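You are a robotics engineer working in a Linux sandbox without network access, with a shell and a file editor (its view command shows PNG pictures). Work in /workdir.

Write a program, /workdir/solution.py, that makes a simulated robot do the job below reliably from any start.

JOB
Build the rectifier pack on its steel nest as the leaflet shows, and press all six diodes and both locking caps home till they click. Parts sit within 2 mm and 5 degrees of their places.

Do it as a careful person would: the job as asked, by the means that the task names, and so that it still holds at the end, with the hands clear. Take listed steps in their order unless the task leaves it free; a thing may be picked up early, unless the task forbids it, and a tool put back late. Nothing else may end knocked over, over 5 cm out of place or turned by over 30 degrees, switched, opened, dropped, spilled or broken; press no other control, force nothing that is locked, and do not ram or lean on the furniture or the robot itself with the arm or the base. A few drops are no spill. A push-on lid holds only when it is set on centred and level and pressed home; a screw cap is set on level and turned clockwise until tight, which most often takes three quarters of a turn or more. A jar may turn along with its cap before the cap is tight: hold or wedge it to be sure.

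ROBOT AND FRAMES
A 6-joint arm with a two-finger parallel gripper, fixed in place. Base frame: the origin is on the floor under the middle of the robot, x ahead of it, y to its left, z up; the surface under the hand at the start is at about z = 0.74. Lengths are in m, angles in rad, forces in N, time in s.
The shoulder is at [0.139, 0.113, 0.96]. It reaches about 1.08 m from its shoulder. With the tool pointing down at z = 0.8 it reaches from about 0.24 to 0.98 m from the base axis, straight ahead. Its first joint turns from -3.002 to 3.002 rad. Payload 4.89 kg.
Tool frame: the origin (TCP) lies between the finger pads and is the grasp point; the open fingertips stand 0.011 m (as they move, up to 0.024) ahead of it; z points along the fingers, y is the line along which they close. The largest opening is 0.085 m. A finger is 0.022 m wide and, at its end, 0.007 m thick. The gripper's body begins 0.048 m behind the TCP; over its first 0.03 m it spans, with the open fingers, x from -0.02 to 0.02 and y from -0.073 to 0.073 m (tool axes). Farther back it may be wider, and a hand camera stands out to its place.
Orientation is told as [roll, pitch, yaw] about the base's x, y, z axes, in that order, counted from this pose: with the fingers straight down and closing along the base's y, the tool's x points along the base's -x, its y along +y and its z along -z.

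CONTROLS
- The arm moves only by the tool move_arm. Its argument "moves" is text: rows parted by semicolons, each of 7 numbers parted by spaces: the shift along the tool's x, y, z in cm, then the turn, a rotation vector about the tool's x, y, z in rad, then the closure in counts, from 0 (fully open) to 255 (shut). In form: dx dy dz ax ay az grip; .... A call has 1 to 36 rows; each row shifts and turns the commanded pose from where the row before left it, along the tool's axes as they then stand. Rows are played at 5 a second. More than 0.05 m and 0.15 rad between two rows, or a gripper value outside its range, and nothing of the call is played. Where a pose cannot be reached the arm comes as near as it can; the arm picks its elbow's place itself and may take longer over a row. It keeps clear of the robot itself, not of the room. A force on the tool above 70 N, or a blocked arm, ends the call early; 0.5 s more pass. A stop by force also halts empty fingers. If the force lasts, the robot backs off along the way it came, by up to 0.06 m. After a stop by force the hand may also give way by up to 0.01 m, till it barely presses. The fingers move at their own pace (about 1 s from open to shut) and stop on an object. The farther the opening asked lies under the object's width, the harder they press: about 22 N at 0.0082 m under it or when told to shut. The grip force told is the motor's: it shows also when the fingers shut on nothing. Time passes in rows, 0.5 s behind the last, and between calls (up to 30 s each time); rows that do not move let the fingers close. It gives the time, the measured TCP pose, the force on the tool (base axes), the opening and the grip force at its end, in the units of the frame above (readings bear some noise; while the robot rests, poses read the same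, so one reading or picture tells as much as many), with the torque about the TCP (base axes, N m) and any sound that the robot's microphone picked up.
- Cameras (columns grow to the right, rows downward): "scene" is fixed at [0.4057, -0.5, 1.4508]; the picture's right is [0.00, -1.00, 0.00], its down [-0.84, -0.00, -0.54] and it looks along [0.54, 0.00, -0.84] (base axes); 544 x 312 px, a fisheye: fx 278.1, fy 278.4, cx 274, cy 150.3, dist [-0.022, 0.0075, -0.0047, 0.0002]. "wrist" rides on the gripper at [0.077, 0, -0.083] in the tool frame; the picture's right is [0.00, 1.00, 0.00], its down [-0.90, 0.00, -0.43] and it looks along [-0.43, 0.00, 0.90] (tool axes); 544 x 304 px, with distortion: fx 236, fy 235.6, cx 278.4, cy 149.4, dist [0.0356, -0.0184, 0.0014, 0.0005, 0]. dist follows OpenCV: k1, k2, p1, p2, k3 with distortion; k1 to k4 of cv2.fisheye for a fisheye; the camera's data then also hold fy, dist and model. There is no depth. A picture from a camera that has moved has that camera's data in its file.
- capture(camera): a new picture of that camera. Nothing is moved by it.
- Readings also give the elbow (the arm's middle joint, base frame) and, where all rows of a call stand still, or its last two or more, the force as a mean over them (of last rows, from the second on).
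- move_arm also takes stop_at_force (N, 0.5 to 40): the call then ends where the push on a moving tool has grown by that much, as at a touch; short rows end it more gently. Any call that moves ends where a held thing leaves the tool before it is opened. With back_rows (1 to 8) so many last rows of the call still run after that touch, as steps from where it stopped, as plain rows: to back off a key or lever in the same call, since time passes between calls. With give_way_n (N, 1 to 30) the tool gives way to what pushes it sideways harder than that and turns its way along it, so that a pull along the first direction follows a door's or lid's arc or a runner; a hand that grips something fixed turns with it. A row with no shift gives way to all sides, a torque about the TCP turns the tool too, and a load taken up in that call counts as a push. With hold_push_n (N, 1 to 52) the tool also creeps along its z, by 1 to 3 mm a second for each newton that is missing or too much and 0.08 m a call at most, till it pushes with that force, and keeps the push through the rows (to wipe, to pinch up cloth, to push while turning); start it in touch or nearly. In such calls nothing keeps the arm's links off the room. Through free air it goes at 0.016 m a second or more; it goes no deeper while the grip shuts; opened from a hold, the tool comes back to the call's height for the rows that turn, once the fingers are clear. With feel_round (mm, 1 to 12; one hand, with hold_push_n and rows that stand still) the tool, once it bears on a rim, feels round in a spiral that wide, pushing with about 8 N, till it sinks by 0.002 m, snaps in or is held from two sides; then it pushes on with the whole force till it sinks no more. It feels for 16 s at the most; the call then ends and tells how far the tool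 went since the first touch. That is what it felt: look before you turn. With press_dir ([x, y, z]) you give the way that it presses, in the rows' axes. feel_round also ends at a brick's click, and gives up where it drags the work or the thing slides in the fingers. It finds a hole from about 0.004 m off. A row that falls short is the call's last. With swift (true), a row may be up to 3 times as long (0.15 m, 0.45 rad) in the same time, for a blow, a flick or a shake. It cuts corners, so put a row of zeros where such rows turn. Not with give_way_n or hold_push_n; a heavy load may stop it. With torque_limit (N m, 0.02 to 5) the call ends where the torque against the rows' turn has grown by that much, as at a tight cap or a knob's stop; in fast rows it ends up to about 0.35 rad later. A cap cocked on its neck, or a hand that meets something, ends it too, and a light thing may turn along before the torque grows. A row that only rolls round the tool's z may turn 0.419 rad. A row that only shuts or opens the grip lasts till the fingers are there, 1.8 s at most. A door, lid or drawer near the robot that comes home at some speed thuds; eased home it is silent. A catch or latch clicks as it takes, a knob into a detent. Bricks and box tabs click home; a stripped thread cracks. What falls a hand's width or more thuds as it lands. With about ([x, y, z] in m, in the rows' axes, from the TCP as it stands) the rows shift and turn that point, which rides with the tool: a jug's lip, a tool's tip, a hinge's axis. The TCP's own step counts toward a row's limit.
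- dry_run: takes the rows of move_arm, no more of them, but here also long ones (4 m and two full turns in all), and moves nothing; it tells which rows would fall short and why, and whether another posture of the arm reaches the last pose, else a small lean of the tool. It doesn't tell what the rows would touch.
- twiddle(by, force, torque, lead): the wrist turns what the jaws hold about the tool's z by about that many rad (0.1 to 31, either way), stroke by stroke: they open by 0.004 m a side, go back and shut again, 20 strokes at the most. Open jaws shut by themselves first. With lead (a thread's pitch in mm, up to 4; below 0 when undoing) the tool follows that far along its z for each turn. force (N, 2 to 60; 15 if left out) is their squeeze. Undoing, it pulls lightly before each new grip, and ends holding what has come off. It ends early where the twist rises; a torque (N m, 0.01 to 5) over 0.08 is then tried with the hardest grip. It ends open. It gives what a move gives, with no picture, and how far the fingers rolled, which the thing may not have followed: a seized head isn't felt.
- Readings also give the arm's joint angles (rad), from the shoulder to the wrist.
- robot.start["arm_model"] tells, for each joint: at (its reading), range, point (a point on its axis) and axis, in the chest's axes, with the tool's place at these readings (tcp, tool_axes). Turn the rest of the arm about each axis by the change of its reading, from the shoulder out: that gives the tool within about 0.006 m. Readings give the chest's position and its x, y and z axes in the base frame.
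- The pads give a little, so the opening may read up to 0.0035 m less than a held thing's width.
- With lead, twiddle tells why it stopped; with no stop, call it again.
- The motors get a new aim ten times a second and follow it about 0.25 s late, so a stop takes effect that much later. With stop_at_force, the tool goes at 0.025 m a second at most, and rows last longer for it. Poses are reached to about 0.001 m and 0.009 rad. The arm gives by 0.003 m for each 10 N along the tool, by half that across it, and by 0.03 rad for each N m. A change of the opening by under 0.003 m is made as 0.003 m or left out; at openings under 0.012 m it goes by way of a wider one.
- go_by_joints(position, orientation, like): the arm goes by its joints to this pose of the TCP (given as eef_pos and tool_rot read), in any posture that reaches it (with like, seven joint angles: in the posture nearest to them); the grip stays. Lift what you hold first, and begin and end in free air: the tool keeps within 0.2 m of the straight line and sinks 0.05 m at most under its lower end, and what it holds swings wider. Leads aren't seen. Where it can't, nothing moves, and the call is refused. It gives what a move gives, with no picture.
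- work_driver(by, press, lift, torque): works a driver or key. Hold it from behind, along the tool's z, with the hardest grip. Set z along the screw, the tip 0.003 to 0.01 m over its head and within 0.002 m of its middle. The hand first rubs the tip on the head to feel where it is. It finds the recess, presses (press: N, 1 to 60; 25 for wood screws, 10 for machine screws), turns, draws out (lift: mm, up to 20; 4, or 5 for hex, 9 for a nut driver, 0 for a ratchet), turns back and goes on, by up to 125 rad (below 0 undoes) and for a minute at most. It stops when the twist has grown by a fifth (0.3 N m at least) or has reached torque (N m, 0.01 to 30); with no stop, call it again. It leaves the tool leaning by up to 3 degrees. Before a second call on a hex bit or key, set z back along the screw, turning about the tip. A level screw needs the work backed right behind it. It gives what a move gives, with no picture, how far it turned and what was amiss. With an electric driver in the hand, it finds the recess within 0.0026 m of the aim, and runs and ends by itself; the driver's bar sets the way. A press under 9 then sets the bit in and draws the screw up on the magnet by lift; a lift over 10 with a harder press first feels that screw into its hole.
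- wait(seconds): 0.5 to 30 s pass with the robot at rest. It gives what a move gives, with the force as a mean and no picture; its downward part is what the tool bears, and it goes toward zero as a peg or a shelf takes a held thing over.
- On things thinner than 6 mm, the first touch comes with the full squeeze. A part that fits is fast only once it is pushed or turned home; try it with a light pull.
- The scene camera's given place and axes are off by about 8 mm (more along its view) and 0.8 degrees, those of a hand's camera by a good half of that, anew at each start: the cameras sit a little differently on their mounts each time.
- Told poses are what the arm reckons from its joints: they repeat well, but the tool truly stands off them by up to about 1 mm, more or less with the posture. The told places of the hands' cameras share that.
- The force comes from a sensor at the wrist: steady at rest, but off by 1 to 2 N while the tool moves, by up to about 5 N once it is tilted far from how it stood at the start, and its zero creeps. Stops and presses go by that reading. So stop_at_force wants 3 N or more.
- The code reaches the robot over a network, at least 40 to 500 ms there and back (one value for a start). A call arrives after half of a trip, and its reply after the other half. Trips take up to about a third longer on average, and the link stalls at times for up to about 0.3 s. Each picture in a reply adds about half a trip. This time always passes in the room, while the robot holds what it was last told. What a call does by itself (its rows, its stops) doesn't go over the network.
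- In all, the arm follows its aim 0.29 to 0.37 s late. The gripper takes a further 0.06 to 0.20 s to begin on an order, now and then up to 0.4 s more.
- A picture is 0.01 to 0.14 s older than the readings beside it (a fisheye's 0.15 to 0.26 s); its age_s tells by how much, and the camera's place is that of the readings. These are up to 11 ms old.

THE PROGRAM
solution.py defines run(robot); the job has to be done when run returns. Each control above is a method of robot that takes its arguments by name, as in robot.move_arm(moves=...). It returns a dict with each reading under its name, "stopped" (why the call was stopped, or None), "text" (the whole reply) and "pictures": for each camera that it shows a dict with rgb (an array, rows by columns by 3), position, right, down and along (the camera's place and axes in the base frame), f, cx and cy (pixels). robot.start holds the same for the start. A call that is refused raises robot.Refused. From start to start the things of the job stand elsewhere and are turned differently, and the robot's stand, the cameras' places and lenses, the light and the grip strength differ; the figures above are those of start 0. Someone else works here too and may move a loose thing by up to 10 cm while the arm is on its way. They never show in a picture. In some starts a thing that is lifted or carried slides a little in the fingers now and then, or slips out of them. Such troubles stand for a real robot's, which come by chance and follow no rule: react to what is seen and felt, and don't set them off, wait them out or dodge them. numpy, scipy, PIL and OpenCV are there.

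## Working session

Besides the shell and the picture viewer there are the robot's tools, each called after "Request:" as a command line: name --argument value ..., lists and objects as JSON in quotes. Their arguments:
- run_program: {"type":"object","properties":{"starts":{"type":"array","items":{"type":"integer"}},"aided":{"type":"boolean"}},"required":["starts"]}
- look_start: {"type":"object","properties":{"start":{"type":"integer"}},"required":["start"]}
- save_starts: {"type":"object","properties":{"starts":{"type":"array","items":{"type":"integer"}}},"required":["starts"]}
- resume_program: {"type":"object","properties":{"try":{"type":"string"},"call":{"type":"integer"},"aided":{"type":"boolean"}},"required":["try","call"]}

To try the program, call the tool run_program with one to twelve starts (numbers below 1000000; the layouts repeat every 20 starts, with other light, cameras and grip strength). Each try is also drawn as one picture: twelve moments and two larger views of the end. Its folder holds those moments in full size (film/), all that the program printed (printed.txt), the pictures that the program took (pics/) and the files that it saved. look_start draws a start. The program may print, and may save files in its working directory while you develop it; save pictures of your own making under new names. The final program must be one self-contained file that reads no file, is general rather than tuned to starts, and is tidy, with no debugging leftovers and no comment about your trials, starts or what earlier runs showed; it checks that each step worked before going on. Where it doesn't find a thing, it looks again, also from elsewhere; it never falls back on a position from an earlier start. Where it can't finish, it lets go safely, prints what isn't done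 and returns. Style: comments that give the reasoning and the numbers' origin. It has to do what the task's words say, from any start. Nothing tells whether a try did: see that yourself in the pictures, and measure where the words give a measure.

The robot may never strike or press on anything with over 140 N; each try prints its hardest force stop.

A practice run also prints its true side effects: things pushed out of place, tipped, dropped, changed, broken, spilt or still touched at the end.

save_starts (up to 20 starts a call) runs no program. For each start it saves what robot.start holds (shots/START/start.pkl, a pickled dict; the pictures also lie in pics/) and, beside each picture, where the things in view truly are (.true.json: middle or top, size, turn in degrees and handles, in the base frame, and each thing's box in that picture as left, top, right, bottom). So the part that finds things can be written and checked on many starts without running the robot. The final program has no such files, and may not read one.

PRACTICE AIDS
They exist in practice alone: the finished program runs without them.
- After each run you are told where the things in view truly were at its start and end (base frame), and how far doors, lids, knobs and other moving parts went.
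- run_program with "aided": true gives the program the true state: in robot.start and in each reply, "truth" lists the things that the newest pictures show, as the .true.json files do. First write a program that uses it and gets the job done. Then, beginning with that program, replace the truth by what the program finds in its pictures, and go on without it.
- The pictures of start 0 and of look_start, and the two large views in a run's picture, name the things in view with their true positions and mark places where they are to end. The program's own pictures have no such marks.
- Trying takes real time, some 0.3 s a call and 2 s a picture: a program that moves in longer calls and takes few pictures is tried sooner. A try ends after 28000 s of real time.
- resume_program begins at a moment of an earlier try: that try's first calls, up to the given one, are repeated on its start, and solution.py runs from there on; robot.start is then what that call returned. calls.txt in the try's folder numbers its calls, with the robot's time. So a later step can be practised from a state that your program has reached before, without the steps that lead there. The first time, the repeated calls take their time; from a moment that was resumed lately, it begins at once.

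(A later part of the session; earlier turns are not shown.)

```bash
cd /workdir && cat src/60_find.py src/70_grips.py
```

```text
# ---------------------------------------------------------------- finding loose parts

# Seen from close by, true diodes score 0.67 or more and true caps 0.94 or more.
LEAST_LIKENESS = {BLACK: 0.55, RED: 0.55, CAP: 0.8}


def radius_of(shape):
    return shape.drums[:, 4].max()


def is_upright(T):
    return T[2, 2] > 0.9


def middle_of(shape, T):
    return T[:3, 3] if shape.ring else apply(T, UP * shape.length / 2)


def outline_of(shape, T):
    return apply(T, shape.outline)


def lying(shape, place, yaw):
    """A diode or cap on its side with its middle over a place and its top toward yaw."""
    return pose(place + UP * radius_of(shape) - polar(shape.length / 2, yaw), rot(UP * yaw) @ rot([0, np.pi / 2, 0]))


def at_rest(shape, T, z):
    """How a part that is let go at T comes to rest at the height z."""
    if shape.ring or T[2, 2] > 0.7:
        return flat([*T[:2, 3], z], heading(T[:3, 0]))
    if shape is CAP and T[2, 2] < -0.7:
        return pose([*T[:2, 3], z + shape.length], FINGERS_DOWN)
    return lying(shape, np.r_[middle_of(shape, T)[:2], z], heading(T[:3, 2]))


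def find_plate(bench, picture, shape):
    """The plate's pose on the bench as the picture shows it, with a score, in a list of one or none."""
    top = raised(bench.nest, shape.ring[3])
    plan = PlanView(top, (-0.3, 0.3), (bench.sides[0], 0.5), 2.5 * MM)
    votes, seen = plan.draw(picture, picture.colours[shape.colour] - picture.mat)
    votes = votes * seen
    votes[bench.hidden(picture.eye, plan.points, bench.solids, MM)] = -0.3
    score, T = search_outline(plan, votes, shape, np.arange(0, 360, 5) * DEG)
    if score < 0.5:
        return []
    T = raised(T, -shape.ring[3])
    T = fit(shape, T, [picture], [4 * MM, 4 * MM, 0, 0, 0, 5 * DEG], (6, 3, 2, 1.5), bench.solids)
    return [(score, T)] if picture.agreement(shape, T, bench.solids) > 0.3 else []


def loose_plate(shape, guesses, pictures, others=()):
    """Agreement and pose of a plate that is within some 8 mm and 10 degrees of one of the guesses."""
    fits = [fit(shape, T, pictures, [5 * MM] * 3 + [8 * DEG] * 3, (10, 6, 3, 2, 1.5), others) for T in guesses]
    scores = [np.mean([picture.agreement(shape, T, others) for picture in pictures]) for T in fits]
    return max(scores), fits[np.argmax(scores)]


def held_plate(picture, shape, held):
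    """Agreement and pose of a plate in the fingers. True fits reach 0.66 or more, false ones 0.45 at most."""
    axes = picture.tool[:3, :3]
    slides = lattice(np.arange(-4, 4.1) * MM, np.arange(-2, 2.1) * MM, [0], [0], [0], np.arange(-4, 4.1) * DEG)
    T = best_shift(shape, picture.tool @ held, picture, slides @ np.kron(np.eye(2), axes).T)
    T = fit(shape, T, [picture], [2 * MM, MM, MM, DEG, DEG, 2 * DEG], (3, 2, 1.5), axes=axes)
    if picture.agreement(shape, T) > 0.62:
        return picture.agreement(shape, T), T
    pivot = pose(UP * (tip_ahead(picture.gap) - 3 * MM))  # it sinks, and swings about the pads' grip
    swings = lattice([0], [0], [0, 4 * MM], np.array([-8, 0, 8]) * DEG, np.arange(-42, 43, 7) * DEG, [0])
    return loose_plate(shape, [picture.tool @ nudged(pivot, swing) @ inv(pivot) @ held for swing in swings], [picture])


def loose_colour(bench, picture, shape):
    """Pixels with the colour of a cap or a diode that nothing on the pack accounts for."""
    mask = ((picture.telling(shape) > 0.4) & picture.open).astype(np.uint8)
    patches = [outline_of(other, T) for other, T in bench.solids if other.skin]
    patches += [apply(T @ flat(tab[:3], tab[3]), lattice(*[[-1, 1]] * 3) * tab[4:])
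                for other, T in bench.solids if other is FRAME for tab in other.boxes]
    for patch in patches:
        hull = cv2.convexHull(np.round(picture.project(patch)).astype(np.int32))
        cv2.polylines(cv2.fillConvexPoly(mask, hull, 0), [hull], True, 0, 4)
    return mask


def blobs(bench, picture, shape):
    """Lines of sight to the patches with about the size and colour of a cap or a diode's base."""
    count, _, stats, middles = cv2.connectedComponentsWithStats(loose_colour(bench, picture, shape))
    taken = []
    for area, middle in sorted(zip(stats[1:, cv2.CC_STAT_AREA], middles[1:]), key=lambda blob: -blob[0]):
        if area < 6:
            break
        ray = picture.rays([middle])
        point = picture.ground(ray, bench.z + 6 * MM)[0]
        size = area * (apply(inv(picture.eye), point)[2] / picture.data["f"] / MM) ** 2 / np.linalg.norm(ray)
        x, y, _ = apply(inv(bench.nest), point)
        steep = unit(picture.eye[:3, 3] - point)[2] > 0.5
        on_bench = abs(x) < 0.3 and bench.sides[0] < y < 0.5 and not bench.on_board(picture, point)
        fresh = all(apart(point, other) > 8 * MM for other in taken)
        if steep and on_bench and fresh and (60 if shape is CAP else 4) < size < 600:
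            taken.append(point)
            yield ray


def cap_marks(picture, T):
    """Above 0 where the picture has a cap's marks the right way round: a groove 8.4 mm up, a hole underneath."""
    grey, sight, angles = picture.sharp.mean(2), unit(apply(inv(T), picture.eye[:3, 3])), spaced(-np.pi, np.pi, 40)

    def ring(radius, z):
        return picture.sample(grey, picture.project(apply(T, polar(radius, angles, z) * MM))) + 1

    facing = np.maximum(polar(1, angles) @ sight - 0.35, 0)
    groove = (1 - ring(7, 8.4) / np.minimum(ring(7, 7), ring(7, 9.7))) @ facing / (facing.sum() + 1)
    end = 12 * (sight[2] > 0)
    hole = 1 - min(ring(radius, end).min() for radius in (0.5, 1.5, 2.5)) / np.median(ring(5, end))
    return 2 * np.clip(groove, 0, 0.1) - np.clip(3 * sight[2], -1, 1) * (np.clip(hole, 0, 0.35) - 0.17) / 2


def cap_pose(pictures, guesses, spread, others=()):
    """Likeness and pose of a cap near one of the guesses: its outline gives the axis, its marks the top end."""
    def score(T):
        return sum(picture.agreement(CAP, T, others) + cap_marks(picture, T) for picture in pictures)

    ends = (np.eye(4), pose(UP * CAP.length, FINGERS_DOWN))
    T = max((fit(CAP, T @ end, pictures, spread, (3, 2, 1.5), others) for T in guesses for end in ends), key=score)
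    return np.mean([picture.likeness(CAP, T, others=others) for picture in pictures]), T


def round_pose(picture, shape, place):
    """Likeness and pose of a diode or cap at about this place on the mat."""
    wide, fine = (lattice(steps * MM, steps * MM, [0]) for steps in (np.arange(-8, 8.1), np.arange(-1.2, 1.3, 0.3)))
    poses = [lying(shape, place, yaw) for yaw in np.arange(0, 180 if shape is CAP else 360, 20) * DEG]
    guesses = sorted((most_like(shape, T, picture, wide) for T in poses), key=lambda guess: -guess[0])
    guesses = [T for _, T in [most_like(shape, flat(place), picture, wide)] + guesses]
    if shape is CAP:
        return cap_pose([picture], guesses, [1.5 * MM, 1.5 * MM, 0, 0, 0, 10 * DEG])
    found = []
    for T in guesses[:4]:
        turns = np.zeros(1) if is_upright(T) else np.arange(-10, 11, 5) * DEG
        turned = [nudged(T, np.r_[-6 * MM * turn * np.cross(UP, T[:3, 2]), UP * turn]) for turn in turns]
        score, T = max((most_like(shape, T, picture, fine) for T in turned), key=lambda guess: guess[0])
        found.append((score, fit(shape, T, [picture], [0.5 * MM, 0.5 * MM, 0, 0, 0, turns.max() / 3], (1.5,))))
    return max(found, key=lambda guess: guess[0])


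def find_round(bench, picture, shape):
    """Scores and poses of the diodes of one colour, or caps, that the picture shows on the mat."""
    found = []
    for ray in blobs(bench, picture, shape):
        point = picture.ground(ray, bench.z + 6 * MM)
        if not bench.hidden(picture.eye, point, bench.solids, 0.0)[0]:
            score, T = round_pose(picture, shape, point[0] - UP * 6 * MM)
            shown = picture.shows(picture.project(apply(T, shape.edges[:, :3]))).mean()
            if score > LEAST_LIKENESS[shape] and shown > 0.7:
                found.append((score, T))
    return found


def find(bench, picture, shape):
    return (find_plate if shape.ring else find_round)(bench, picture, shape)


# ---------------------------------------------------------------- finding parts that have fallen on something

def free_pose(bench, pictures, shape, point):
    """Likeness and pose of a diode or cap near a point, in any attitude, from two pictures."""
    others = bench.solids
    floor = bench.z + np.clip(NEST.height(apply(inv(bench.nest), [point]), -5 * MM)[0], 0, NEST_TOP)
    point = np.r_[point[:2], max(point[2], floor + 6 * MM)]

    def best(axes, middle, shifts):
        T = pose(middle - axes[:, 2] * shape.length / 2, axes)
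        scores = np.array([picture.likeness(shape, T, shifts, others) for picture in pictures])
        score = (scores.mean(0) + scores.min(0)) / 2
        score *= outline_of(shape, T)[:, 2].min() + shifts[:, 2] > floor - MM
        return score.max(), shifted(T, shifts[score.argmax()])

    wide, fine = (lattice(*[steps * MM] * 3) for steps in (np.arange(-6, 6.1, 1.5), np.arange(-1.5, 1.6, 0.5)))
    guesses = [best(axes, point, wide) for axes in attitudes(((25, 6), (55, 10), (90, 14), (120, 10)))]
    if shape is CAP:
        return cap_pose(pictures, [T for _, T in guesses], [2 * MM] * 3 + [12 * DEG] * 3, others)
    found = []
    for score, T in sorted(guesses, key=lambda guess: -guess[0])[:3]:
        for step in (10 * DEG, 5 * DEG):
            turns = lattice([-step, 0, step], [-step, 0, step], [0])
            score, T = max((best(T[:3, :3] @ rot(turn), middle_of(shape, T), fine) for turn in turns),
                           key=lambda guess: guess[0])
        found.append((score, T))
    return max(found, key=lambda guess: guess[0])


def stray_rounds(bench, pictures, shape, known):
    """Scores and poses of diodes or caps other than the known; a blob's depth is where the other picture has colour too."""
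    taken = [middle_of(shape, T) for T in known]
    for first, second in (pictures, pictures[::-1]):
        colour = cv2.GaussianBlur(loose_colour(bench, second, shape).astype(np.float32), (0, 0), 3)
        for ray in blobs(bench, first, shape):
            line = np.vstack([first.ground(ray, bench.z + z) for z in np.arange(4, 60) * MM])
            likely = second.sample(colour, second.project(line)) * (line[:, 2] > bench.top(line) - 10 * MM)
            point = line[likely.argmax()]
            if likely.max() > 0.05 and all(np.linalg.norm(point - other) > 9 * MM for other in taken):
                taken.append(point)
                score, T = free_pose(bench, pictures, shape, point)
                fitted = [middle_of(other, place) for other, place in bench.solids if other.skin]
                if all(np.linalg.norm(middle_of(shape, T) - other) > 9 * MM for other in fitted):
                    yield score, T


def attitudes(tilts):
    """Upright, and for each (tilt in degrees, count) so many attitudes that lean all round."""
    return [np.eye(3)] + [rot(UP * yaw) @ rot([0, tilt * DEG, 0])
                          for tilt, count in tilts for yaw in spaced(0, 2 * np.pi, count)]


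def ring_guesses(bench, pictures, shape):
    """Where a plate's two arcs may lie, best first: each edge pixel votes for the centres that it would fit."""
    cell, low, size = 3 * MM, np.r_[pictures[0].ground(np.array([UP]), bench.z)[0, :2] - 0.18, bench.z - 0.015], (120, 120, 32)
    edges = []
    for picture in pictures:
        rows, columns = np.nonzero(cv2.Canny(picture.soft.clip(0, 255).astype(np.uint8), 15, 40) * picture.open)
        xx, xy, yy = (cv2.blur(image, (3, 3))[rows, columns] for image in picture.slopes)
        along = polar(1, np.arctan2(2 * xy, xx - yy) / 2 + np.pi / 2)[:, :2]
        rays = picture.rays(np.c_[columns, rows])
        across = np.cross(rays, picture.rays(np.c_[columns, rows] + along)) @ picture.eye[:3, :3].T
        edges.append((np.array([picture.ground(rays, bench.z + z) for z in np.arange(3, 70, 3) * MM]), across))
    guesses = []
    for axes in attitudes(((10, 6), (20, 12), (30, 18), (42, 18))):
        votes = np.zeros(np.prod(size), np.float32)
        for (points, across), radius, side in itertools.product(edges, shape.ring[:2], (-1, 1)):
            centres = points + side * radius * unit(across - np.outer(across @ axes[:, 2], axes[:, 2]))
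            cells = np.ravel_multi_index(((centres - low) / cell).astype(int).reshape(-1, 3).T, size, "clip")
            votes += np.bincount(cells, minlength=len(votes))
        votes = votes.reshape(size)[1:-1, 1:-1, 1:-1]
        votes = gaussian_filter(votes, 0.7) - gaussian_filter(votes, 2.5)
        for _ in range(2):
            peak = np.unravel_index(votes.argmax(), votes.shape)
            centre = low + (np.array(peak) + 1.5) * cell
            guesses.append((votes[peak], pose(centre - axes[:, 2] * shape.ring[3], axes)))
            votes[tuple(slice(max(i - 4, 0), i + 5) for i in peak)] = 0
    return [T for _, T in sorted(guesses, key=lambda guess: -guess[0])]


def stray_plate(bench, pictures, shape):
    def rough_agreement(T):
        return sum(picture.match(shape, T, 6)[3].mean() for picture in pictures)

    guesses = []
    for T in ring_guesses(bench, pictures, shape)[:16]:
        guesses += sorted((T @ flat((0, 0, 0), yaw) for yaw in np.arange(0, 360, 10) * DEG), key=rough_agreement)[-3:]
    return loose_plate(shape, guesses, pictures, bench.solids)


def find_stray(bench, pictures, shape, known):
    """The pose of a part that rests on something else than the mat, from two pictures; or None."""
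    if shape.ring:
        score, T = stray_plate(bench, pictures, shape)
        on_mat = is_near(T, at_rest(shape, T, bench.z), (5 if known else 2) * MM, 2.5 * DEG)
        return T if score > 0.45 and not on_mat else None
    found = [(score, T) for score, T in stray_rounds(bench, pictures, shape, known)
             if score > LEAST_LIKENESS[shape] - 0.1 and middle_of(shape, T)[2] > bench.z + 8.5 * MM]
    return max(found, key=lambda guess: guess[0])[1] if found else None


# ---------------------------------------------------------------- grips

TIPS_UP = 1.3 * MM  # fingertips over the underside of a plate or a lying part
# Fingertips over an upright part's underside: as high as can be, for the fins, but with 4.5 mm
# of the part between the pads, since they ride up over less than 2.5 mm.
GRIP_HEIGHT = {BLACK: 8.3 * MM, RED: 8.3 * MM, CAP: 6 * MM}
TILT = 62 * DEG  # a part let go 28 degrees off upright falls onto its base; it would topple from 49

# What a grip is good for: to put the part in its place, to tip it over, or only to bring it into the open.
PUT, TIP, SHIFT = "put", "tip", "shift"
# Lean in degrees and the pads' shift along themselves in mm; leaning pads take the part with their lower corner.
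ROUGH_HOLDS = ((0, 0), (0, 4), (0, -4), (0, 8), (0, -8), (10, -4), (-10, 4), (20, -6), (-20, 6), (35, -8), (-35, 8))


class Grip:
    """A way to hold a part: the tool's pose, the part's pose in the tool and its width between the pads."""

    def __init__(self, use, shape, T, tips, axes, width, cost=0.0):
        self.use, self.shape, self.width, self.cost = use, shape, width, cost
        self.tool = tips_at(tips, axes, width)
        self.held = inv(self.tool) @ T
        self.opening = width + 10 * MM
        self.measured = False  # whether a picture has shown the part in the fingers

    def tool_for(self, T):
        """The tool's pose that has the held part at T."""
        return T @ inv(self.held)


def plate_grips(use, shape, T, tips_up=TIPS_UP):
    """Across the ring, clear of any tabs; the flat inner pad meets the hollow side with both its edges."""
    inner, outer, half, _ = shape.ring
    near, last = np.sqrt(inner ** 2 - PAD_HALF ** 2), half - np.arcsin((PAD_HALF + 3 * MM) / inner)
    tabs = shape.boxes[np.hypot(*shape.boxes[:, :2].T) > outer, 3]
    return [Grip(use, shape, T, apply(T, polar((near + outer) / 2, angle, tips_up)),
                 T[:3, :3] @ hand_axes(angle + side * np.pi / 2), outer - near, abs(angle) + tips_up / MM)
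            for angle in np.arange(-80, 80.1, 2.5) * DEG for side in (-1, 1)
            if abs(angle) < last and (abs(tabs - angle) * outer > PAD_HALF + 4 * MM).all()]


def proper_grips(shape, T):
    """Grips that bring the job on, for a part that rests on the mat."""
    if shape.ring:
        return plate_grips(PUT, shape, T)
    if is_upright(T):
        width = 2 * shape.drums[shape.drums[:, 4] > MM, 4].min()
        return [Grip(PUT, shape, flat(T[:3, 3], yaw), T[:3, 3] + UP * GRIP_HEIGHT[shape], hand_axes(yaw), width)
                for yaw in np.arange(0, 360, 15) * DEG]
    if T[2, 2] < -0.9:  # a cap on its top is tipped onto its side first
        tips = T[:3, 3] + UP * (GRIP_HEIGHT[shape] - shape.length)
        return [Grip(TIP, shape, T, tips - polar(PAD_HALF - 4 * MM, yaw), hand_axes(yaw), 2 * radius_of(shape))
                for yaw in np.arange(0, 360, 15) * DEG]
    # Lying: with the camera on the side of its top, and its base just past the pads' edge, it can be stood up.
    base, grips = T[:3, 3] + UP * (TIPS_UP - radius_of(shape)), []
    for turn in (0, -8, 8, -16, 16):
        yaw = heading(-T[:3, 2]) + turn * DEG
        tips = base + polar(3 * MM, heading(T[:3, 2])) - polar(PAD_HALF - 2.5 * MM, yaw)
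        grips.append(Grip(TIP, shape, T, tips, hand_axes(yaw), width_along(shape, T, hand_axes(yaw)[:, 1]), abs(turn) / 3))
    return grips


def width_along(shape, T, way):
    return np.ptp(outline_of(shape, T) @ way)


def rough_grips(shape, T):
    """Any hold at all: from every side, near the pads' edge, leaning, or less deep."""
    if shape.ring:
        return plate_grips(SHIFT, shape, T) + plate_grips(SHIFT, shape, T, 2.8 * MM)
    outline, middle, grips = outline_of(shape, T), middle_of(shape, T), []
    depths = (TIPS_UP, 3.5 * MM) + (GRIP_HEIGHT[shape],) * int(abs(T[2, 2]) > 0.7)
    for yaw, (lean, along), up in itertools.product(np.arange(0, 360, 15) * DEG, ROUGH_HOLDS, depths):
        axes = hand_axes(yaw, lean * DEG)
        across = (outline - middle) @ axes[:, 1]
        tips = middle + axes[:, 1] * (across.max() + across.min()) / 2 + polar(along * MM, yaw)
        tips[2] = outline[:, 2].min() + up + PAD_HALF * abs(axes[2, 0])
        askew = abs(np.arcsin(T[:3, 2] @ axes[:, 1]))
        cost = 2 * min(askew, np.pi / 2 - askew + 0.3) + abs(lean) / 10 + abs(along) / 6 + up / MM / 3
        grips.append(Grip(SHIFT, shape, T, tips, axes, np.ptp(across), cost))
    return grips


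def pats(shape, T):
    """Tool poses that rest the shut fingertips on a part's body, each with the share of it that they cover."""
    outline, middle = outline_of(shape, T), middle_of(shape, T)
    top = outline[shape.outline[:, 2] < shape.length + 0.1 * MM, 2].max()
    for yaw, x, y in lattice(np.arange(0, 360, 15) * DEG, *[np.arange(-14, 15, 2) * MM] * 2):
        axes, tips = hand_axes(yaw), middle + [x, y, 0]
        beyond = (abs((outline - tips) @ axes[:, :2]) - [PAD_HALF, PAD_THICK]).max(1)
        firm, grazed = (np.max(outline[beyond < margin, 2], initial=0) for margin in (-1.5 * MM, 0.5 * MM))
        if firm > top - 1.5 * MM and grazed < top + MM:  # not on a lead
            yield tips_at(np.r_[tips[:2], grazed], axes, 0), np.mean(beyond < 0)
```

```bash
cd /workdir && cat src/80_hand.py
```

```text
# ---------------------------------------------------------------- fetching

NARROW = 5 * MM  # an opening that hides little of the picture, and straddles a diode's lead
# Asked this far under a part's width the fingers press with full force (from 8.2 mm on), but
# a pad that slips over a sink's rim stops short of wedging between the fins.
SQUEEZE = 11 * MM
Sighting = collections.namedtuple("Sighting", "score T eye")
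# Where to look for a part, as x and y in the nest's frame and the distance; together they cover the bench.
SEARCH = ((0, 0, 0.3), (-0.1, -0.2, 0.3), (-0.1, 0.2, 0.3), (0.13, -0.22, 0.3), (0.13, 0.15, 0.3),
          (0.13, -0.04, 0.25), (-0.17, 0, 0.25), (0, -0.33, 0.25), (0, 0.35, 0.3))


class Hand:
    """Finds a loose part and ends with it between the fingers, the right way up."""

    def __init__(self, bench):
        self.bench, self.arm, self.camera = bench, bench.arm, bench.camera
        self.sightings = collections.defaultdict(list)
        self.grip = None
        self.balked = []  # poses that the fingers could not get down to
        self.last_place = None  # where the part in work was last between the fingers

    def forget(self, shape, T):
        middle = middle_of(shape, T)
        self.sightings[shape] = [seen for seen in self.sightings[shape]
                                 if not shape.ring and apart(middle, middle_of(shape, seen.T)) > 15 * MM]

    def expect(self, shape, T):
        """Notes where the hand has left a part: the first place to look."""
        self.forget(shape, T)
        self.sightings[shape].append(Sighting(2.0, T, raised(T, 1.0)))

    def remember(self, picture, shape):
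        found = [Sighting(score, T, picture.eye) for score, T in find(self.bench, picture, shape)]
        for seen in sorted(found, key=lambda seen: seen.score):
            self.forget(shape, seen.T)
            self.sightings[shape].append(seen)
        return found

    def seek(self, shape):
        """The surest sighting of such a part; with none, the mat is searched, and then all that stands on it."""
        bench = self.bench
        for thorough, (x, y, distance) in itertools.product((False, True), SEARCH):
            if self.sightings[shape]:
                break
            point = apply(bench.nest, [x, y, 0])
            if not thorough:
                self.arm.open_to(NARROW)
                self.remember(bench.look(bench.view(point, distance, bench.yaw, 15 * DEG)), shape)
            elif (stray := self.look_round(shape, point)) is not None:
                self.retrieve(shape, stray)
        if not self.sightings[shape]:
            raise Setback(f"no loose {shape.name} is to be seen")
        return max(self.sightings[shape], key=lambda seen: seen.score)

    def look_round(self, shape, point):
        """Looks at a place from two sides; returns the pose of a part that has come to rest on something there."""
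        bench = self.bench
        self.arm.open_to(NARROW)
        target = np.r_[point[:2], bench.z + 20 * MM]
        pictures = [bench.look(bench.view(target, 0.19, bench.yaw + turn * DEG, 0)) for turn in (-45, 45)]
        first, second = (self.remember(picture, shape) for picture in pictures)
        on_mat = [a.T for a in first for b in second if apart(middle_of(shape, a.T), middle_of(shape, b.T)) < 3 * MM]
        T = find_stray(bench, pictures, shape, on_mat)
        for seen in first + second:
            if T is not None and apart(middle_of(shape, seen.T), middle_of(shape, T)) < 40 * MM:
                self.forget(shape, seen.T)
        return T

    def retrieve(self, shape, T):
        """Brings a part that look_round has just seen down to the mat."""
        relief = self.bench.relief(self.arm.pose @ MOUNT @ self.camera.correction, [(shape, T)])
        room, grip = self.best_grip(rough_grips(shape, T), relief)
        if room < MM and not shape.ring and self.draw_out(shape, T, relief):
            raise Trouble(f"the {shape.name} had to be drawn out of a corner")
        if grip is None:
            raise Trouble(f"the hand has no room at the {shape.name}")
        self.take(grip)
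        self.lay_aside()

    def draw_out(self, shape, T, relief):
        """Draws a diode or cap into the open under the shut fingertips; returns whether there was room for that."""
        arm, bench, middle = self.arm, self.bench, middle_of(shape, T)
        ways = polar(30 * MM, np.arange(0, 360, 15) * DEG)
        paths = ways[:, None, None] * np.linspace(0, 1, 7)[:, None, None]
        openness = np.minimum(relief.room(middle + paths), 25 * MM).mean(1)
        choices = []
        for tool, cover in pats(shape, T):
            room = relief.room(apply(raised(tool, -2 * MM), hand_points(0)) + paths).min(1)
            worth = np.minimum(room, 2 * MM) + 0.2 * openness + 5 * MM * cover - 1.0 * (room < 0.9 * MM)
            choices.append((worth.max(), tool, ways[worth.argmax()]))
        for worth, tool, way in sorted(choices, key=lambda choice: -choice[0]):
            if worth > 0 and bench.clear(tool, 0) and self.untried(tool):
                self.balked.append(tool)  # should the part stay, the next touch is another one
                self.last_place = middle + way / 2
                arm.open_to(0)
                bench.travel(raised(tool, 25 * MM))
                if arm.feel(-UP * 28 * MM, 3):
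                    arm.feel(-UP * 1.5 * MM, 8)  # about 3 N: the rubber holds better than the steel below
                    arm.feel(way, 12, 2 * MM)
                self.let_go(7 * MM)
                return True
        return False

    def untried(self, tool):
        return not any(is_near(tool, T, 3 * MM, 20 * DEG) for T in self.balked)

    def best_grip(self, grips, relief, seat=None):
        """The grip with most room for the fingers, where the part lies and where it goes; and that room."""
        bench, best = self.bench, (-np.inf, 0.0, None)
        now = lean_and_yaw(self.arm.aim[:3, :3])[1]
        for grip in grips:
            gaps = grip.width + np.array([11, 8, 5]) * MM
            rooms = [min(relief.room(apply(grip.tool, hand_points(gap))), (gap - grip.width) / 2) for gap in gaps]
            grip.opening, room = gaps[np.argmax(rooms)], min(max(rooms), 4 * MM)
            poses = [grip.tool, bench.above(grip.tool)] + ([grip.tool_for(seat)] if grip.use == PUT else [])
            if grip.use == PUT and grip.shape.ring:
                room = min(room, 2 * relief.room(apply(poses[-1], hand_points(grip.width + 5 * MM))))
            yaw, then = heading(-grip.tool[:3, 0]), heading(-poses[-1][:3, 0])
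            turning = 0.3 * abs(wrap(yaw - now)) + 0.4 * abs(wrap(yaw - then)) + 0.2 * abs(wrap(yaw - bench.yaw))
            score = room / MM - 20 * (room < MM) - grip.cost - turning
            if score > best[0] and self.untried(grip.tool) and all(bench.clear(T, grip.opening) for T in poses):
                best = (score, room, grip)
        return best[1:]

    def choose_grip(self, shape, T, eye, seat):
        relief = self.bench.relief(eye, [(shape, T)])
        room, grip = self.best_grip(proper_grips(shape, T), relief, seat)
        if room < MM:
            more, rough = self.best_grip(rough_grips(shape, T), relief)
            grip = rough if grip is None or more >= MM else grip
        return grip

    def approach(self, shape, seat):
        """Goes above a part and looks, until the hand is right over the grip that the last look suggests."""
        arm, bench, fresh = self.arm, self.bench, False
        _, T, eye = self.seek(shape)
        for look in range(10):
            grip = self.choose_grip(shape, T, eye, seat)
            self.forget(shape, T)
            self.last_place = middle_of(shape, T)
            if grip is None and fresh:
                raise Trouble(f"the hand has no room at the {shape.name}")
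            if grip is None:
                bench.travel(bench.view(middle_of(shape, T), 0.2, bench.yaw, 0))
            else:
                # Grips of equal worth may take turns from look to look; any close look will do for them.
                if fresh and (look > 2 or is_near(bench.above(grip.tool), arm.aim, 12 * MM, 25 * DEG)):
                    return grip
                bench.travel(bench.above(grip.tool))
                arm.open_to(grip.opening)
            found = [seen for seen in self.remember(bench.look(), shape) if apart(seen.T[:3, 3], T[:3, 3]) < 25 * MM]
            fresh = bool(found)
            if grip and not fresh:  # it may be glare that hides it from this side
                self.balked.append(grip.tool)
            _, T, eye = max(found, key=lambda seen: seen.score) if found else self.seek(shape)
        raise Trouble(f"the {shape.name} doesn't stay in its place")

    def take(self, grip):
        """Goes down on a part, by feel since someone may have moved it, grips it and lifts it."""
        arm, bench, shape = self.arm, self.bench, grip.shape
        T, way = grip.tool @ grip.held, grip.tool[:3, 2] * 30 * MM
        self.last_place = middle_of(shape, T)
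        arm.open_to(grip.opening)
        bench.travel(shifted(grip.tool, -way))
        arm.feel(way, 5, 2.5 * MM)
        rough = grip.use == SHIFT
        if arm.pose[2, 3] - grip.tool[2, 3] > (4 if rough else 2) * MM:
            self.balked.append(grip.tool)
            raise Trouble(f"a finger came down on something beside the {shape.name}")
        arm.open_to(grip.width - SQUEEZE)
        under, over = (8 * MM, 4 * MM) if rough else (4 * MM, 2.5 * MM)
        if not max(grip.width - under, 8 * MM) < arm.gap < grip.width + over:
            self.let_go(grip.opening - arm.gap)
            raise Trouble(f"the fingers missed the {shape.name}")
        grip.tool, grip.held, grip.width = arm.pose, inv(arm.pose) @ T, arm.gap
        self.grip = grip
        if not shape.ring and not rough:
            grip.held[1, 3] = 0  # the pads centre it
            if grip.use == PUT:  # while it stands its height is sure, so one picture gives its place in the hand
                self.inspect(self.camera.take())
        arm.move(bench.aloft(raised(arm.aim, 20 * MM)), step=0.02)

    @property
    def holds(self):
        return self.grip is not None and self.arm.gap > max(self.arm.gap_asked + 2 * MM, 7 * MM)

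    def inspect(self, picture):
        """Measures the held part's pose in the tool; raises Trouble if it is no longer as it was taken."""
        grip, axes = self.grip, picture.tool[:3, :3]
        shape, before = grip.shape, grip.held
        if not self.holds:
            raise Trouble(f"the {shape.name} has left the fingers")
        if shape.ring:
            score, T = held_plate(picture, shape, before)
            slid = score < 0.5 or -T[:3, 2] @ axes[:, 2] < np.cos(4 * DEG)
        else:
            score, T = most_like(shape, picture.tool @ before, picture, np.outer(np.arange(-6, 6.1, 0.25) * MM, axes[:, 0]))
            spread = [MM, 0.3 * MM] + ([0.3 * MM, DEG, 2 * DEG, 0] if grip.use == TIP else [0] * 4)
            T = fit(shape, T, [picture], spread, (3, 2, 1.5), axes=axes)
            slid = grip.measured and not is_near(T, picture.tool @ before, MM, np.pi)
        grip.held, grip.measured = inv(picture.tool) @ T, True
        if slid:
            raise Trouble(f"the {shape.name} slid in the fingers")

    def free_spot(self, attitudes):
        """The tool's pose, in one of these attitudes (the first is best), that sets the held part on bare mat."""
        bench, grip = self.bench, self.grip
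        relief, here, choices = bench.relief(), self.arm.tips, []
        spots = apply(bench.nest, lattice(np.arange(-0.17, 0.12, 0.01), np.arange(-0.3, 0.25, 0.01), [0]))
        # Near the nest's front there is most room for the arm; and a part is best not carried over other things.
        path = here + (spots - here)[:, None, None] * spaced(0, 1, 12)[:, None, None]
        path[..., 2] = bench.z + MM
        crossing = (relief.room(path) < 10 * MM).mean(1) * np.hypot(*(spots - here)[:, :2].T)
        cost = 0.1 * np.linalg.norm(spots - apply(bench.nest, [-0.1, 0, 0]), axis=1) + 0.15 * crossing
        for rank, axes in enumerate(attitudes):
            part = pose((0, 0, 0), axes) @ grip.held
            outline, hand = outline_of(grip.shape, part), hand_points(grip.width + 16 * MM) @ axes.T
            shift = -np.r_[middle_of(grip.shape, part)[:2], min(outline[:, 2].min(), hand[:, 2].min())]
            room = np.minimum(relief.room(spots[:, None] + hand + shift) * 2,
                              relief.room(spots[:, None] + (outline[::4] + shift) * [1, 1, 0]))
            score = np.minimum(room, 38 * MM) - cost - rank * 1.5 * MM
            choices += [(s, pose(spot + shift, axes)) for s, spot, r in zip(score, spots, room) if r > 8 * MM]
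        for _, T in sorted(choices, key=lambda choice: -choice[0]):
            if bench.clear(T, grip.opening) and bench.clear(bench.aloft(T), grip.opening):
                return T
        raise Trouble(f"there is no room to set the {grip.shape.name} down")

    def let_go(self, play):
        """Opens by so much and lifts the hand."""
        arm = self.arm
        self.grip, self.last_place = None, arm.tips
        arm.open_to(arm.gap + play)
        arm.move(self.bench.aloft(raised(arm.aim, 15 * MM)), step=0.015)

    def set_down(self, tool, doubt):
        """Lowers the held part by feel, gently where it may land, and lets go; returns its pose."""
        arm, grip = self.arm, self.grip
        self.bench.travel(raised(tool, 30 * MM))
        if not arm.feel(-UP * (30 * MM - doubt), 8, 4 * MM):
            arm.feel(-UP * (doubt + 0.5 * MM), 3, 0.8 * MM)
        T = arm.pose @ grip.held
        self.let_go((6 if grip.shape.ring else 14) * MM)
        return T

    def lay_aside(self):
        """Sets the held part down in the open: a plate level, another part as it was taken."""
        grip = self.grip
        axes = grip.held[:3, :3].T if grip.shape.ring else grip.tool[:3, :3]
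        yaw = lean_and_yaw(self.arm.axes)[1] - lean_and_yaw(axes)[1]
        attitudes = [rot(UP * (yaw + turn * DEG)) @ axes for turn in (0, 45, -45, 90, -90)]
        T = self.set_down(self.free_spot(attitudes), (26 if grip.shape.ring else 14) * MM)
        self.expect(grip.shape, at_rest(grip.shape, T, self.bench.z))

    def stand_up(self):
        """Tips the held part onto its base."""
        bench, grip = self.bench, self.grip
        # So far over, the arm can lean only to its left and keep its wrist off the bench.
        swing = self.arm.swing(tips_at(apply(bench.nest, [-0.1, 0.25, 0]), FINGERS_DOWN, 0))
        attitudes = [hand_axes(swing + turn * DEG, TILT) for turn in (90, 75, 60)]
        bench.travel(raised(self.free_spot(attitudes), 30 * MM))
        picture = self.camera.take()
        self.inspect(picture)
        bench.note(picture, [(grip.shape, picture.tool @ grip.held)])
        self.expect(grip.shape, at_rest(grip.shape, self.set_down(self.free_spot(attitudes), 8 * MM), bench.z))

    def fetch(self, shape, seat):
        for _ in range(6):
            self.take(self.approach(shape, seat))
            if self.grip.use == PUT:
                return
            if self.grip.use == TIP:
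                self.stand_up()
            else:
                self.lay_aside()
        raise Trouble(f"the {shape.name} won't come to stand where it can be taken")

    def free(self):
        """Ends with the hand empty and aloft."""
        if self.holds:
            self.lay_aside()
        elif self.grip or self.arm.tips[2] < self.bench.z + TRAVEL - 5 * MM:
            self.let_go(SQUEEZE if self.grip or self.arm.gap < 8 * MM else 0)
```

```bash
cd /workdir && cat src/90_job.py; cat dev/log.py dev/drop.py dev/cfg.py; cat lg.sh
```

```text
# ---------------------------------------------------------------- building

POCKET_DEPTH = 3.5 * MM
PROUD = 1.3 * MM  # a diode or cap that has not clicked yet stands so much above its home
ATTEMPTS = 16  # for each part

# A part, the plate it goes on, its pose there, and how far above that pose it first meets pin, post or pocket.
Step = collections.namedtuple("Step", "shape base place entry")


def round_place(point):
    """The pose of a diode or cap, turned so that the fingers close along the radius, where the fins leave room."""
    angle = heading(point)
    return flat(point, angle - np.copysign(np.pi / 2, angle))


def diode_steps(shape, sink, radius):
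    return [Step(shape, sink, round_place(polar(radius, angle, sink.ring[3] - POCKET_DEPTH)), POCKET_DEPTH)
            for angle in POCKET_ANGLES]


STEPS = [Step(LARGE, NEST, pose(UP * NEST_TOP), 12 * MM),
         *diode_steps(BLACK, LARGE, 52 * MM),
         Step(FRAME, LARGE, pose(UP * 6 * MM), 22 * MM),
         Step(SMALL, LARGE, pose(UP * 14 * MM), 14 * MM),
         *diode_steps(RED, SMALL, 29 * MM),
         *[Step(CAP, LARGE, round_place(post * MM + UP * 20 * MM), 8 * MM) for post in POSTS]]


class Job:
    def __init__(self, robot):
        self.arm = Arm(robot)
        self.camera = Camera(self.arm)
        self.bench = Bench(self.arm, self.camera)
        self.hand = Hand(self.bench)
        self.to_do = list(STEPS)
        self.tapped = False  # whether the plate in work has been tapped down

    def seat(self, step, nest=None):
        """The pose in which a step's part is home."""
        base = next(T for shape, T in self.bench.built if shape is step.base)
        return (self.bench.nest if nest is None else nest) @ base @ step.place

    def sight(self, step):
        """Measures held part and pack in one picture, so that the errors of arm and camera cancel.

        Returns the tool's pose that has the part in its place.
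        """
        bench, grip, picture = self.bench, self.hand.grip, self.camera.take()
        self.hand.inspect(picture)
        pack, held = Stack(bench.built), [(grip.shape, picture.tool @ grip.held)]
        nest = fit(pack, bench.nest, [picture], [0.5 * MM, 0.5 * MM, 0, 0, 0, 0.3 * DEG], (3, 2, 1.5), held)
        self.note("pack", picture.agreement(pack, nest, held), offset(nest, bench.nest) * 1000)
        return grip.tool_for(self.seat(step, nest))

    def put(self, step):
        """Lowers the held part onto its place and lets go; where it meets a pin's or post's tip, it feels round."""
        arm, hand, (shape, _, _, entry) = self.arm, self.hand, step
        # A plate goes all the way. A diode or cap is let go short of its catch, with its foot in the
        # pocket or over the post, and drops the rest; the fingers may meet the fins even earlier.
        short, allowed = (-0.5 * MM, 1.5 * MM) if shape.ring else (2.3 * MM, 4.6 * MM)
        for turn in (0, 60):
            self.bench.travel(raised(hand.grip.tool_for(self.seat(step)), entry + 20 * MM))
            goal, height = self.sight(step), entry + 17 * MM  # clear of anything that may already be there
            for aside in (np.zeros(3), *polar(1.3 * MM, (turn + np.arange(0, 360, 120)) * DEG)):
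                arm.move(raised(arm.aim, goal[2, 3] + height - arm.aim[2, 3]), shifted(goal, aside + UP * height))
                arm.feel(-UP * (height - short), 8, brisk=height - entry - 3 * MM)
                left, height = arm.pose[2, 3] - goal[2, 3], entry + 3 * MM
                self.note("left", left / MM, offset(arm.pose, goal) * 1000)
                if allowed <= left < entry - 6 * MM:  # it binds: lifting it would take the plate below along
                    arm.feel(-UP * (left + 4 * MM), 18)
                if left < max(allowed, entry - 6 * MM):
                    return hand.let_go(6 * MM)
                if left > entry + 1.5 * MM:  # something else is in the way
                    break
        raise Trouble(f"the {shape.name} won't go into its place")

    def note(self, *text):
        pass

    def look_at_pack(self):
        bench = self.bench
        self.arm.open_to(NARROW)
        return bench.look(bench.view(apply(bench.nest, [0.045, 0, 0.025]), 0.17, bench.yaw, 5 * DEG))

    def sits(self, step, picture):
        """The part's pose if the picture shows it in its place, else None."""
        shape, solids = step.shape, self.bench.solids
        seat = self.seat(step)
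        if shape.ring:  # one that binds on the posts hangs by 5 degrees or more
            T = fit(shape, seat, [picture], [MM, MM, 2 * MM, 2 * DEG, 2 * DEG, 0.6 * DEG], (3, 2, 1.5))
            self.note("sits", picture.agreement(shape, T), offset(T, seat) * 1000)
            found = is_near(T, seat, 2 * MM, 3.5 * DEG) and picture.agreement(shape, T) > 0.5
            return at_rest(shape, T, seat[2, 3]) if found else None
        if shape is CAP:  # on bright aluminium it may show no outline; but it hides the brass post
            post = picture.project(apply(seat, np.outer(np.arange(2, 9) * MM, UP)))
            self.note("sits", 0.25 + picture.sample(picture.colours["cream"], post).mean())
            return seat if picture.sample(picture.colours["cream"], post).mean() > 0.2 else None
        near = lattice(*[np.arange(-1.5, 1.6, 0.5) * MM] * 2, [0])
        score = most_like(shape, raised(seat, PROUD), picture, near, solids)[0]
        self.note("sits", score)
        return seat if score > 0.45 else None  # an empty pocket scores 0.3 at most, a filled one 0.7 or more

    def press(self, shape, T):
        """Presses a diode or cap home in one stroke, and returns whether it is home; it clicks at 11 to 18 N."""
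        arm, bench = self.arm, self.bench
        tool = tips_at(apply(T, UP * shape.length), hand_axes(bench.yaw), NARROW)
        arm.open_to(NARROW)
        bench.travel(raised(tool, 12 * MM))
        touched = arm.feel(-UP * (10.5 * MM - PROUD), 4)
        height, arm.clicked = arm.pose[2, 3] - tool[2, 3], False
        if not touched or height < PROUD + 1.6 * MM:  # else it stands askew
            for force in (26, 40):
                arm.feel(-UP * (force * 0.6 + 5) * MM, force, 0.8 * MM)  # the arm gives by 0.5 mm a newton
                height = arm.pose[2, 3] - tool[2, 3]
                self.note("press", height / MM)
                if height < (0.7 if arm.clicked else -0.6) * MM:  # home, or the fingers have slid past it
                    break
        self.hand.let_go(7 * MM)  # wider first: so narrow an opening may have shut on the lead
        return height < 2 * MM if arm.clicked else abs(height) < 0.6 * MM  # no click if it was home before

    def finish(self, picture):
        """Presses home and ticks off a part of the kind in work that sits in its place; returns whether one did."""
        for step in self.to_do:
            T = self.sits(step, picture) if step.shape is self.to_do[0].shape else None
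            if T is not None and (step.shape.ring or self.press(step.shape, T)):
                self.bench.built.append((step.shape, inv(self.bench.nest) @ T))
                self.to_do = [other for other in self.to_do if other is not step]
                return True
        return False

    def tap_down(self, step):
        """Frees a plate that binds on its pins or posts: the fingers straddle one and the other in turn."""
        arm, shape = self.arm, step.shape
        holes = (LARGE_HOLES if shape is LARGE else POSTS - [4, 0, 0]) * MM  # pads behind the small sink's fins
        arm.open_to(10 * MM)
        for hole in [*apply(self.seat(step), holes + UP * shape.ring[3])] * 2:
            self.bench.travel(tips_at(hole + UP * (step.entry + 6 * MM), hand_axes(self.bench.yaw), arm.gap))
            arm.feel(-UP * (step.entry + 9 * MM), 8)

    def recover(self, step):
        """Frees the hand and looks where the part has got to; returns whether it is in its place after all."""
        hand, seat = self.hand, self.seat(step)
        hand.free()
        if hand.last_place is None:
            return False
        if apart(hand.last_place, self.bench.nest[:3, 3]) < 0.1 and self.finish(self.look_at_pack()):
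            return True
        T = hand.look_round(step.shape, hand.last_place)
        if T is None:
            return False
        if step.shape.ring and is_near(at_rest(step.shape, T, seat[2, 3]), seat, 3 * MM, 4 * DEG) and not self.tapped:
            self.tapped = True
            self.tap_down(step)
            return self.recover(step)
        hand.retrieve(step.shape, T)
        return False

    def add_next(self):
        """Adds one part to the pack."""
        hand, step = self.hand, self.to_do[0]
        hand.balked, self.tapped, setbacks = [], False, 0
        for attempt in range(ATTEMPTS):
            try:
                if attempt and self.recover(step):
                    return
                hand.fetch(step.shape, self.seat(step))
                self.put(step)
                if self.finish(self.look_at_pack()):
                    return
                raise Trouble(f"the {step.shape.name} doesn't sit in its place")
            except Trouble as trouble:
                setbacks += isinstance(trouble, Setback)
                if setbacks > 1:
                    raise
                print(f"Trying again: {trouble}")
        raise Trouble(f"the {step.shape.name} could not be fitted")

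    def survey(self):
        for _ in range(3):
            try:
                return self.bench.survey()
            except Trouble as trouble:
                print(f"Trying again: {trouble}")
        raise Trouble("the nest could not be measured")

    def build(self):
        for picture in self.survey():
            for shape in (LARGE, FRAME, SMALL, BLACK, RED, CAP):
                self.hand.remember(picture, shape)
        while self.to_do:
            self.add_next()

    def leave(self):
        """Sets down whatever is still held, if need be right below, and takes the hand well clear."""
        arm, hand = self.arm, self.hand
        with contextlib.suppress(Trouble):
            hand.free()
        with contextlib.suppress(Trouble):
            if hand.holds:
                arm.feel(UP * (self.bench.z - arm.tips[2]), 3, 2 * MM)
                hand.let_go(8 * MM)
        with contextlib.suppress(Trouble):
            arm.move(raised(arm.aim, max(0.0, self.bench.z + 0.16 - arm.tips[2])))


def run(robot):
    job = Job(robot)
    try:
        job.build()
        print("The pack is built; all six diodes and both caps are home.")
    except Trouble as trouble:
        print(f"Stopping: {trouble}. Not fitted: {', '.join(step.shape.name for step in job.to_do)}.")
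    finally:
        job.leave()


# ---- development logging
import pickle, traceback, time
np.set_printoptions(suppress=True, precision=2, linewidth=200)
LOG = dict(pics=[], marks=[], calls=0, out=[])
_print = print
def print(*a):
    LOG['out'].append(' '.join(str(x) for x in a))
def _who():
    return '/'.join(f.name for f in traceback.extract_stack()[:-2] if f.name not in ('run','_run','wrapped','<module>','build','add_next','take2','wrapped2','look','_run_module_as_main','_run_code','play','fetch','move'))[-60:]
_take = Camera.take
def take(self):
    p = _take(self); p.index = len(LOG['pics']); LOG['pics'].append((_who(), p.data, p.gap))
    LOG['cam'] = (self.correction, self.gains); LOG['calls'] += 1
    print(f"[{LOG['calls']}] pic {p.index} {_who()[-40:]}")
    return p
Camera.take = take
def _wrap(cls, name, show):
    f = getattr(cls, name) if cls else globals()[name]
    def wrapped(*a, **k):
        r = f(*a, **k); show(r, *a, **k); return r
    if cls: setattr(cls, name, wrapped)
    else: globals()[name] = wrapped
def _mark(p, shape, T):
    if hasattr(p, 'index'): LOG['marks'].append((p.index, shape.name, T))
def _rel(T):
    L = inv(LOG['job'].bench.nest) @ T
    return f"{np.round(L[:3,3]/MM,1)} yaw {heading(L[:3,0])/DEG:.1f} z {np.round(L[:3,2],2)}"
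def _find(r, bench, p, shape):
    for s, T in r: _mark(p, shape, T); print(f"   found {shape.name} {s:.2f} {_rel(T)}")
_wrap(None, 'find', _find)
class Spy:
    def __init__(self, robot): self.r = robot; self.start = robot.start; self.Refused = robot.Refused
    def capture(self, **k): return self.r.capture(**k)
    def __getattr__(self, n):
        def call(**k):
            r = getattr(self.r, n)(**k); LOG['calls'] += 1
            job = LOG['job']; b = job.bench
            extra = {x: k[x] for x in k if x != 'moves'}
            t = str(r['text']); snd = [l for l in t.replace('. ', '\n').split('\n') if 'sound' in l.lower() or 'hear' in l.lower() or 'click' in l.lower() or 'thud' in l.lower()]
            where = ''
            if b.nest is not None and 'eef_pos' in r:
                job.arm.reading = r; where = np.round(apply(inv(b.nest), job.arm.tips) / MM, 1)
            print(f"[{LOG['calls']}] {n[:4]} {_who()[-36:]} {extra or ''} tips {where} gap {r.get('finger_gap',0)/MM:.1f} {r.get('finger_force',0):.0f}N F {np.round(r.get('wrist_force',0),1)} {(r['stopped'] or '').replace('the force on the tool changed by as much as was asked; the commanded pose now lies on the row'+chr(39)+'s line, as far along as the tool got','TOUCH')[:200]} {snd or ''}")
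            return r
        return call
_init = Job.__init__
def init(self, robot):
    LOG['job'] = self; _init(self, robot)
Job.__init__ = init
_inspect = Hand.inspect
def inspect(self, p):
    grip = self.grip; before = grip.held
    try: _inspect(self, p)
    finally:
        T = p.tool @ grip.held; _mark(p, grip.shape, T); d = offset(grip.held, before)
        LOG.setdefault('held', []).append((p.index, grip.shape.name, before, grip.held))
        print(f"   held {grip.shape.name} moved {np.round(d[:3]/MM,2)} {np.round(d[3:]/DEG,1)} agree {p.agreement(grip.shape,T):.2f} like {p.likeness(grip.shape,T)[0] if grip.shape.skin else 0:.2f}")
Hand.inspect = inspect
def _sits(T, self, step, picture):
    if T is not None: _mark(picture, step.shape, T)
_wrap(Job, 'sits', _sits)
Job.note = lambda self, *t: print('   ', *[np.round(x, 2) if not isinstance(x, str) else x for x in t])
_take2 = Hand.take
def take2(self, g):
    print(f"   take {g.shape.name} {g.use} {_rel(g.tool)} open {g.opening/MM:.1f} cost {g.cost:.2f}"); return _take2(self, g)
Hand.take = take2
def _free(r, bench, pictures, shape, *a):
    print(f"   free {shape.name} {r[0]:.2f} {_rel(r[1])}")
    for p in pictures: _mark(p, shape, r[1])
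_wrap(None, 'free_pose', _free)
def _strayp(r, bench, pictures, shape):
    print(f"   strayplate {shape.name} {r[0]:.2f} {_rel(r[1])}")
    LOG.setdefault('strays', []).append(([p.index for p in pictures], shape.name, len(bench.built)))
    for p in pictures: _mark(p, shape, r[1])
_wrap(None, 'stray_plate', _strayp)
_run = run
def run(robot):
    t0 = time.time()
    try: _run(Spy(robot))
    except Exception: _print(traceback.format_exc()[-700:])
    finally:
        job = LOG.pop('job'); b = job.bench
        LOG['bench'] = (b.nest, [(s.name, T) for s, T in b.built], b.sides, b.boards)
        open('log.txt', 'w').write('\n'.join(LOG['out'])); pickle.dump(LOG, open('log.pkl', 'wb'))
        _print('real s', round(time.time() - t0), 'cpu', round(time.process_time()), 'pics', len(LOG['pics']), 'left', len(job.to_do), [l[14:].replace('; the commanded pose is now the measured one','').replace('stopped in ','') for l in LOG['out'] if l.startswith('Trying') and 'purpose' not in l], [l for l in LOG['out'] if l.startswith('Stopping')])


# ---- development: deliberate drops
import os
PLAN = dict(DROPS)
_travel = Bench.travel
_rng = None
def travel(self, goal):
    global _rng
    job = LOG['job']; hand, arm = job.hand, job.arm
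    if _rng is None: _rng = np.random.default_rng(int(abs(arm.robot.start['eef_pos'][0]) * 1e6) + SEED)
    names = [f.name for f in traceback.extract_stack()]
    if hand.grip is not None and 'put' in names and hand.holds and PLAN.get(hand.grip.shape.name, 0) > 0:
        name = hand.grip.shape.name; PLAN[name] -= 1
        way = self.way_to(goal)[:-1]; poses = [arm.aim]
        for g in way: poses += arm.between(poses[-1], g, 0.005, 0.05)
        d = np.array([apart(p[:3, 3], goal[:3, 3]) for p in poses])
        want = _rng.uniform(*RANGE) * MM
        k = int(np.argmin(abs(d - want)))
        arm.move(poses[k])
        print(f"   DROP {name} at {d[k]/MM:.0f}")
        gap = arm.gap
        arm.open_to(gap + 5 * MM); arm.open_to(0)
        raise Trouble("dropped on purpose")
    return _travel(self, goal)
Bench.travel = travel

DROPS = {"locking cap": 2, "black diode": 2, "red diode": 2}
SEED, RANGE = 0, (0, 90)
#!/bin/bash
# lg.sh run [before after pattern]
f=runs/$1/log.txt
sed -e 's/; the commanded pose is now the measured one//' -e "s/{'stop_at_force': \([0-9]*\)}/<\1>/" -e 's/ z \[ 0.  0. -1.\]//' -e 's/\] move /] /' -e 's/  */ /g' $f | grep -v -e "^ grip" -e "\(travel\|open_to\|let_go\) tips [^a-z]*gap [0-9.]* [0-9]*N F [^a-z]*$" | grep -B${2:-3} -A${3:-6} "${4:-Trying}" | cut -c1-170
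```

```bash
cd /workdir && ./lg.sh 021_start12 0 14 "DROP" | head -120; cat runs/021_start12/printed.txt | tail -5
```

```text
 DROP black diode at 64
Trying again: dropped on purpose
[74] pic 14 recover/look_at_pack
 sits 0.27
 sits 0.33
 sits 0.26
[76] pic 15 recover/look_round
[78] pic 16 recover/look_round
 found black diode 0.77 [-140.7 -57.9 6.3] yaw 94.2 z [-0.07 1. 0. ]
 found black diode 0.61 [124.9 -72.1 6.3] yaw -38.7 z [ 0.78 -0.62 0. ]
 free black diode 0.36 [-134.4 25. 5.4] yaw 172.1 z [-0.98 -0.04 0.17]
 free black diode 0.82 [ 7.7 52.2 28.6] yaw 146.4 z [ 0.87 -0.47 -0.17]
 take black diode shift [13.3 48.9 46.5] yaw -165.1 open 28.5 cost 1.92
[81] recover/retrieve/take/feel <5> tips [13.4 48.8 23.1] gap 28.8 0N F [ 0. -1.4 -0.5] 
[83] recover/retrieve/take tips [13.2 48.6 62.1] gap 15.7 26N F [ 0.4 -0.8 -0.9] 
--
 DROP black diode at 15
Trying again: dropped on purpose
[118] pic 21 recover/look_at_pack
 sits 0.32
 sits 0.05
 sits 0.18
[120] pic 22 recover/look_round
[122] pic 23 recover/look_round
 found black diode 0.74 [-140.7 -58. 6.3] yaw 94.2 z [-0.07 1. 0. ]
 found black diode 0.62 [125.5 -71.3 6.3] yaw -44.5 z [ 0.71 -0.7 0. ]
 free black diode 0.70 [ 51.1 -10.9 24.5] yaw 53.9 z [0.26 0.79 0.55]
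 free black diode 0.56 [124.4 -73.1 9.7] yaw 164.0 z [ 0.8 -0.44 -0.42]
 take black diode shift [52.6 -5.9 47.3] yaw -75.1 open 27.1 cost 2.10
[125] recover/retrieve/take/feel <5> tips [52.9 -5.5 28.4] gap 26.8 0N F [-0.5 -0.5 1.1] stopped in row 13: TOUCH 
Trying again: a finger came down on something beside the black diode
real s 827 cpu 97 pics 94 left 10 ['a finger came down on something beside the black diode', 'a finger came down on something beside the black diode', 'a finger came down on something beside the black diode', 'a finger came down on something beside the black diode', 'a finger came down on something beside the black diode', 'a finger came down on something beside the black diode', "the black diode won't go into its place", "the black diode won't go into its place", "the black diode won't go into its place", "the black diode won't go into its place", "the black diode won't go into its place", "the black diode won't go into its place", "the black diode won't go into its place", "the black diode won't go into its place"] ['Stopping: the black diode could not be fitted. Not fitted: black diode, black diode, black diode, lead frame, small heat sink, red diode, red diode, red diode, locking cap, locking cap.']
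```

```bash
cd /workdir && ls runs/021_start12 runs/021_start12/film; cat show.py
```

```text
runs/021_start12:
calls.txt
film
film.png
log.pkl
log.txt
pics
printed.txt
solution.py

runs/021_start12/film:
00_0s.png
01_51s.png
02_93s.png
03_122s.png
04_178s.png
05_257s.png
06_356s.png
07_492s.png
08_680s.png
09_796s.png
10_934s.png
11_1039s.png
from tl import *
# show.py run idx,idx cols scale [halfw halfh]
L,b,P=runlog(sys.argv[1]); ims=[]
idx=[]
for part in sys.argv[2].split(','):
    a=part.split('-'); idx+=list(range(int(a[0]),min(int(a[-1])+1,len(L['pics']))))
cols=int(sys.argv[3]); sc=float(sys.argv[4])
for i in idx:
    p=P(i); crop=None
    if len(sys.argv)>5:
        u,v=p.project(apply(p.tool,UP*0.024)); w,h=int(sys.argv[5]),int(sys.argv[6]); v-=int(sys.argv[7]) if len(sys.argv)>7 else 10; crop=(u-w,v-h,u+w,v+h)
    im=overlay(p,[(SH[n],T) for k,n,T in L['marks'] if k==i],sc,crop,0.8).copy()
    cv2.putText(im,f"{i} {L['pics'][i][0][-22:]}",(3,14),0,0.5,(255,255,255),1); ims.append(im)
recm.grid(ims,cols,'v/a.png')
```

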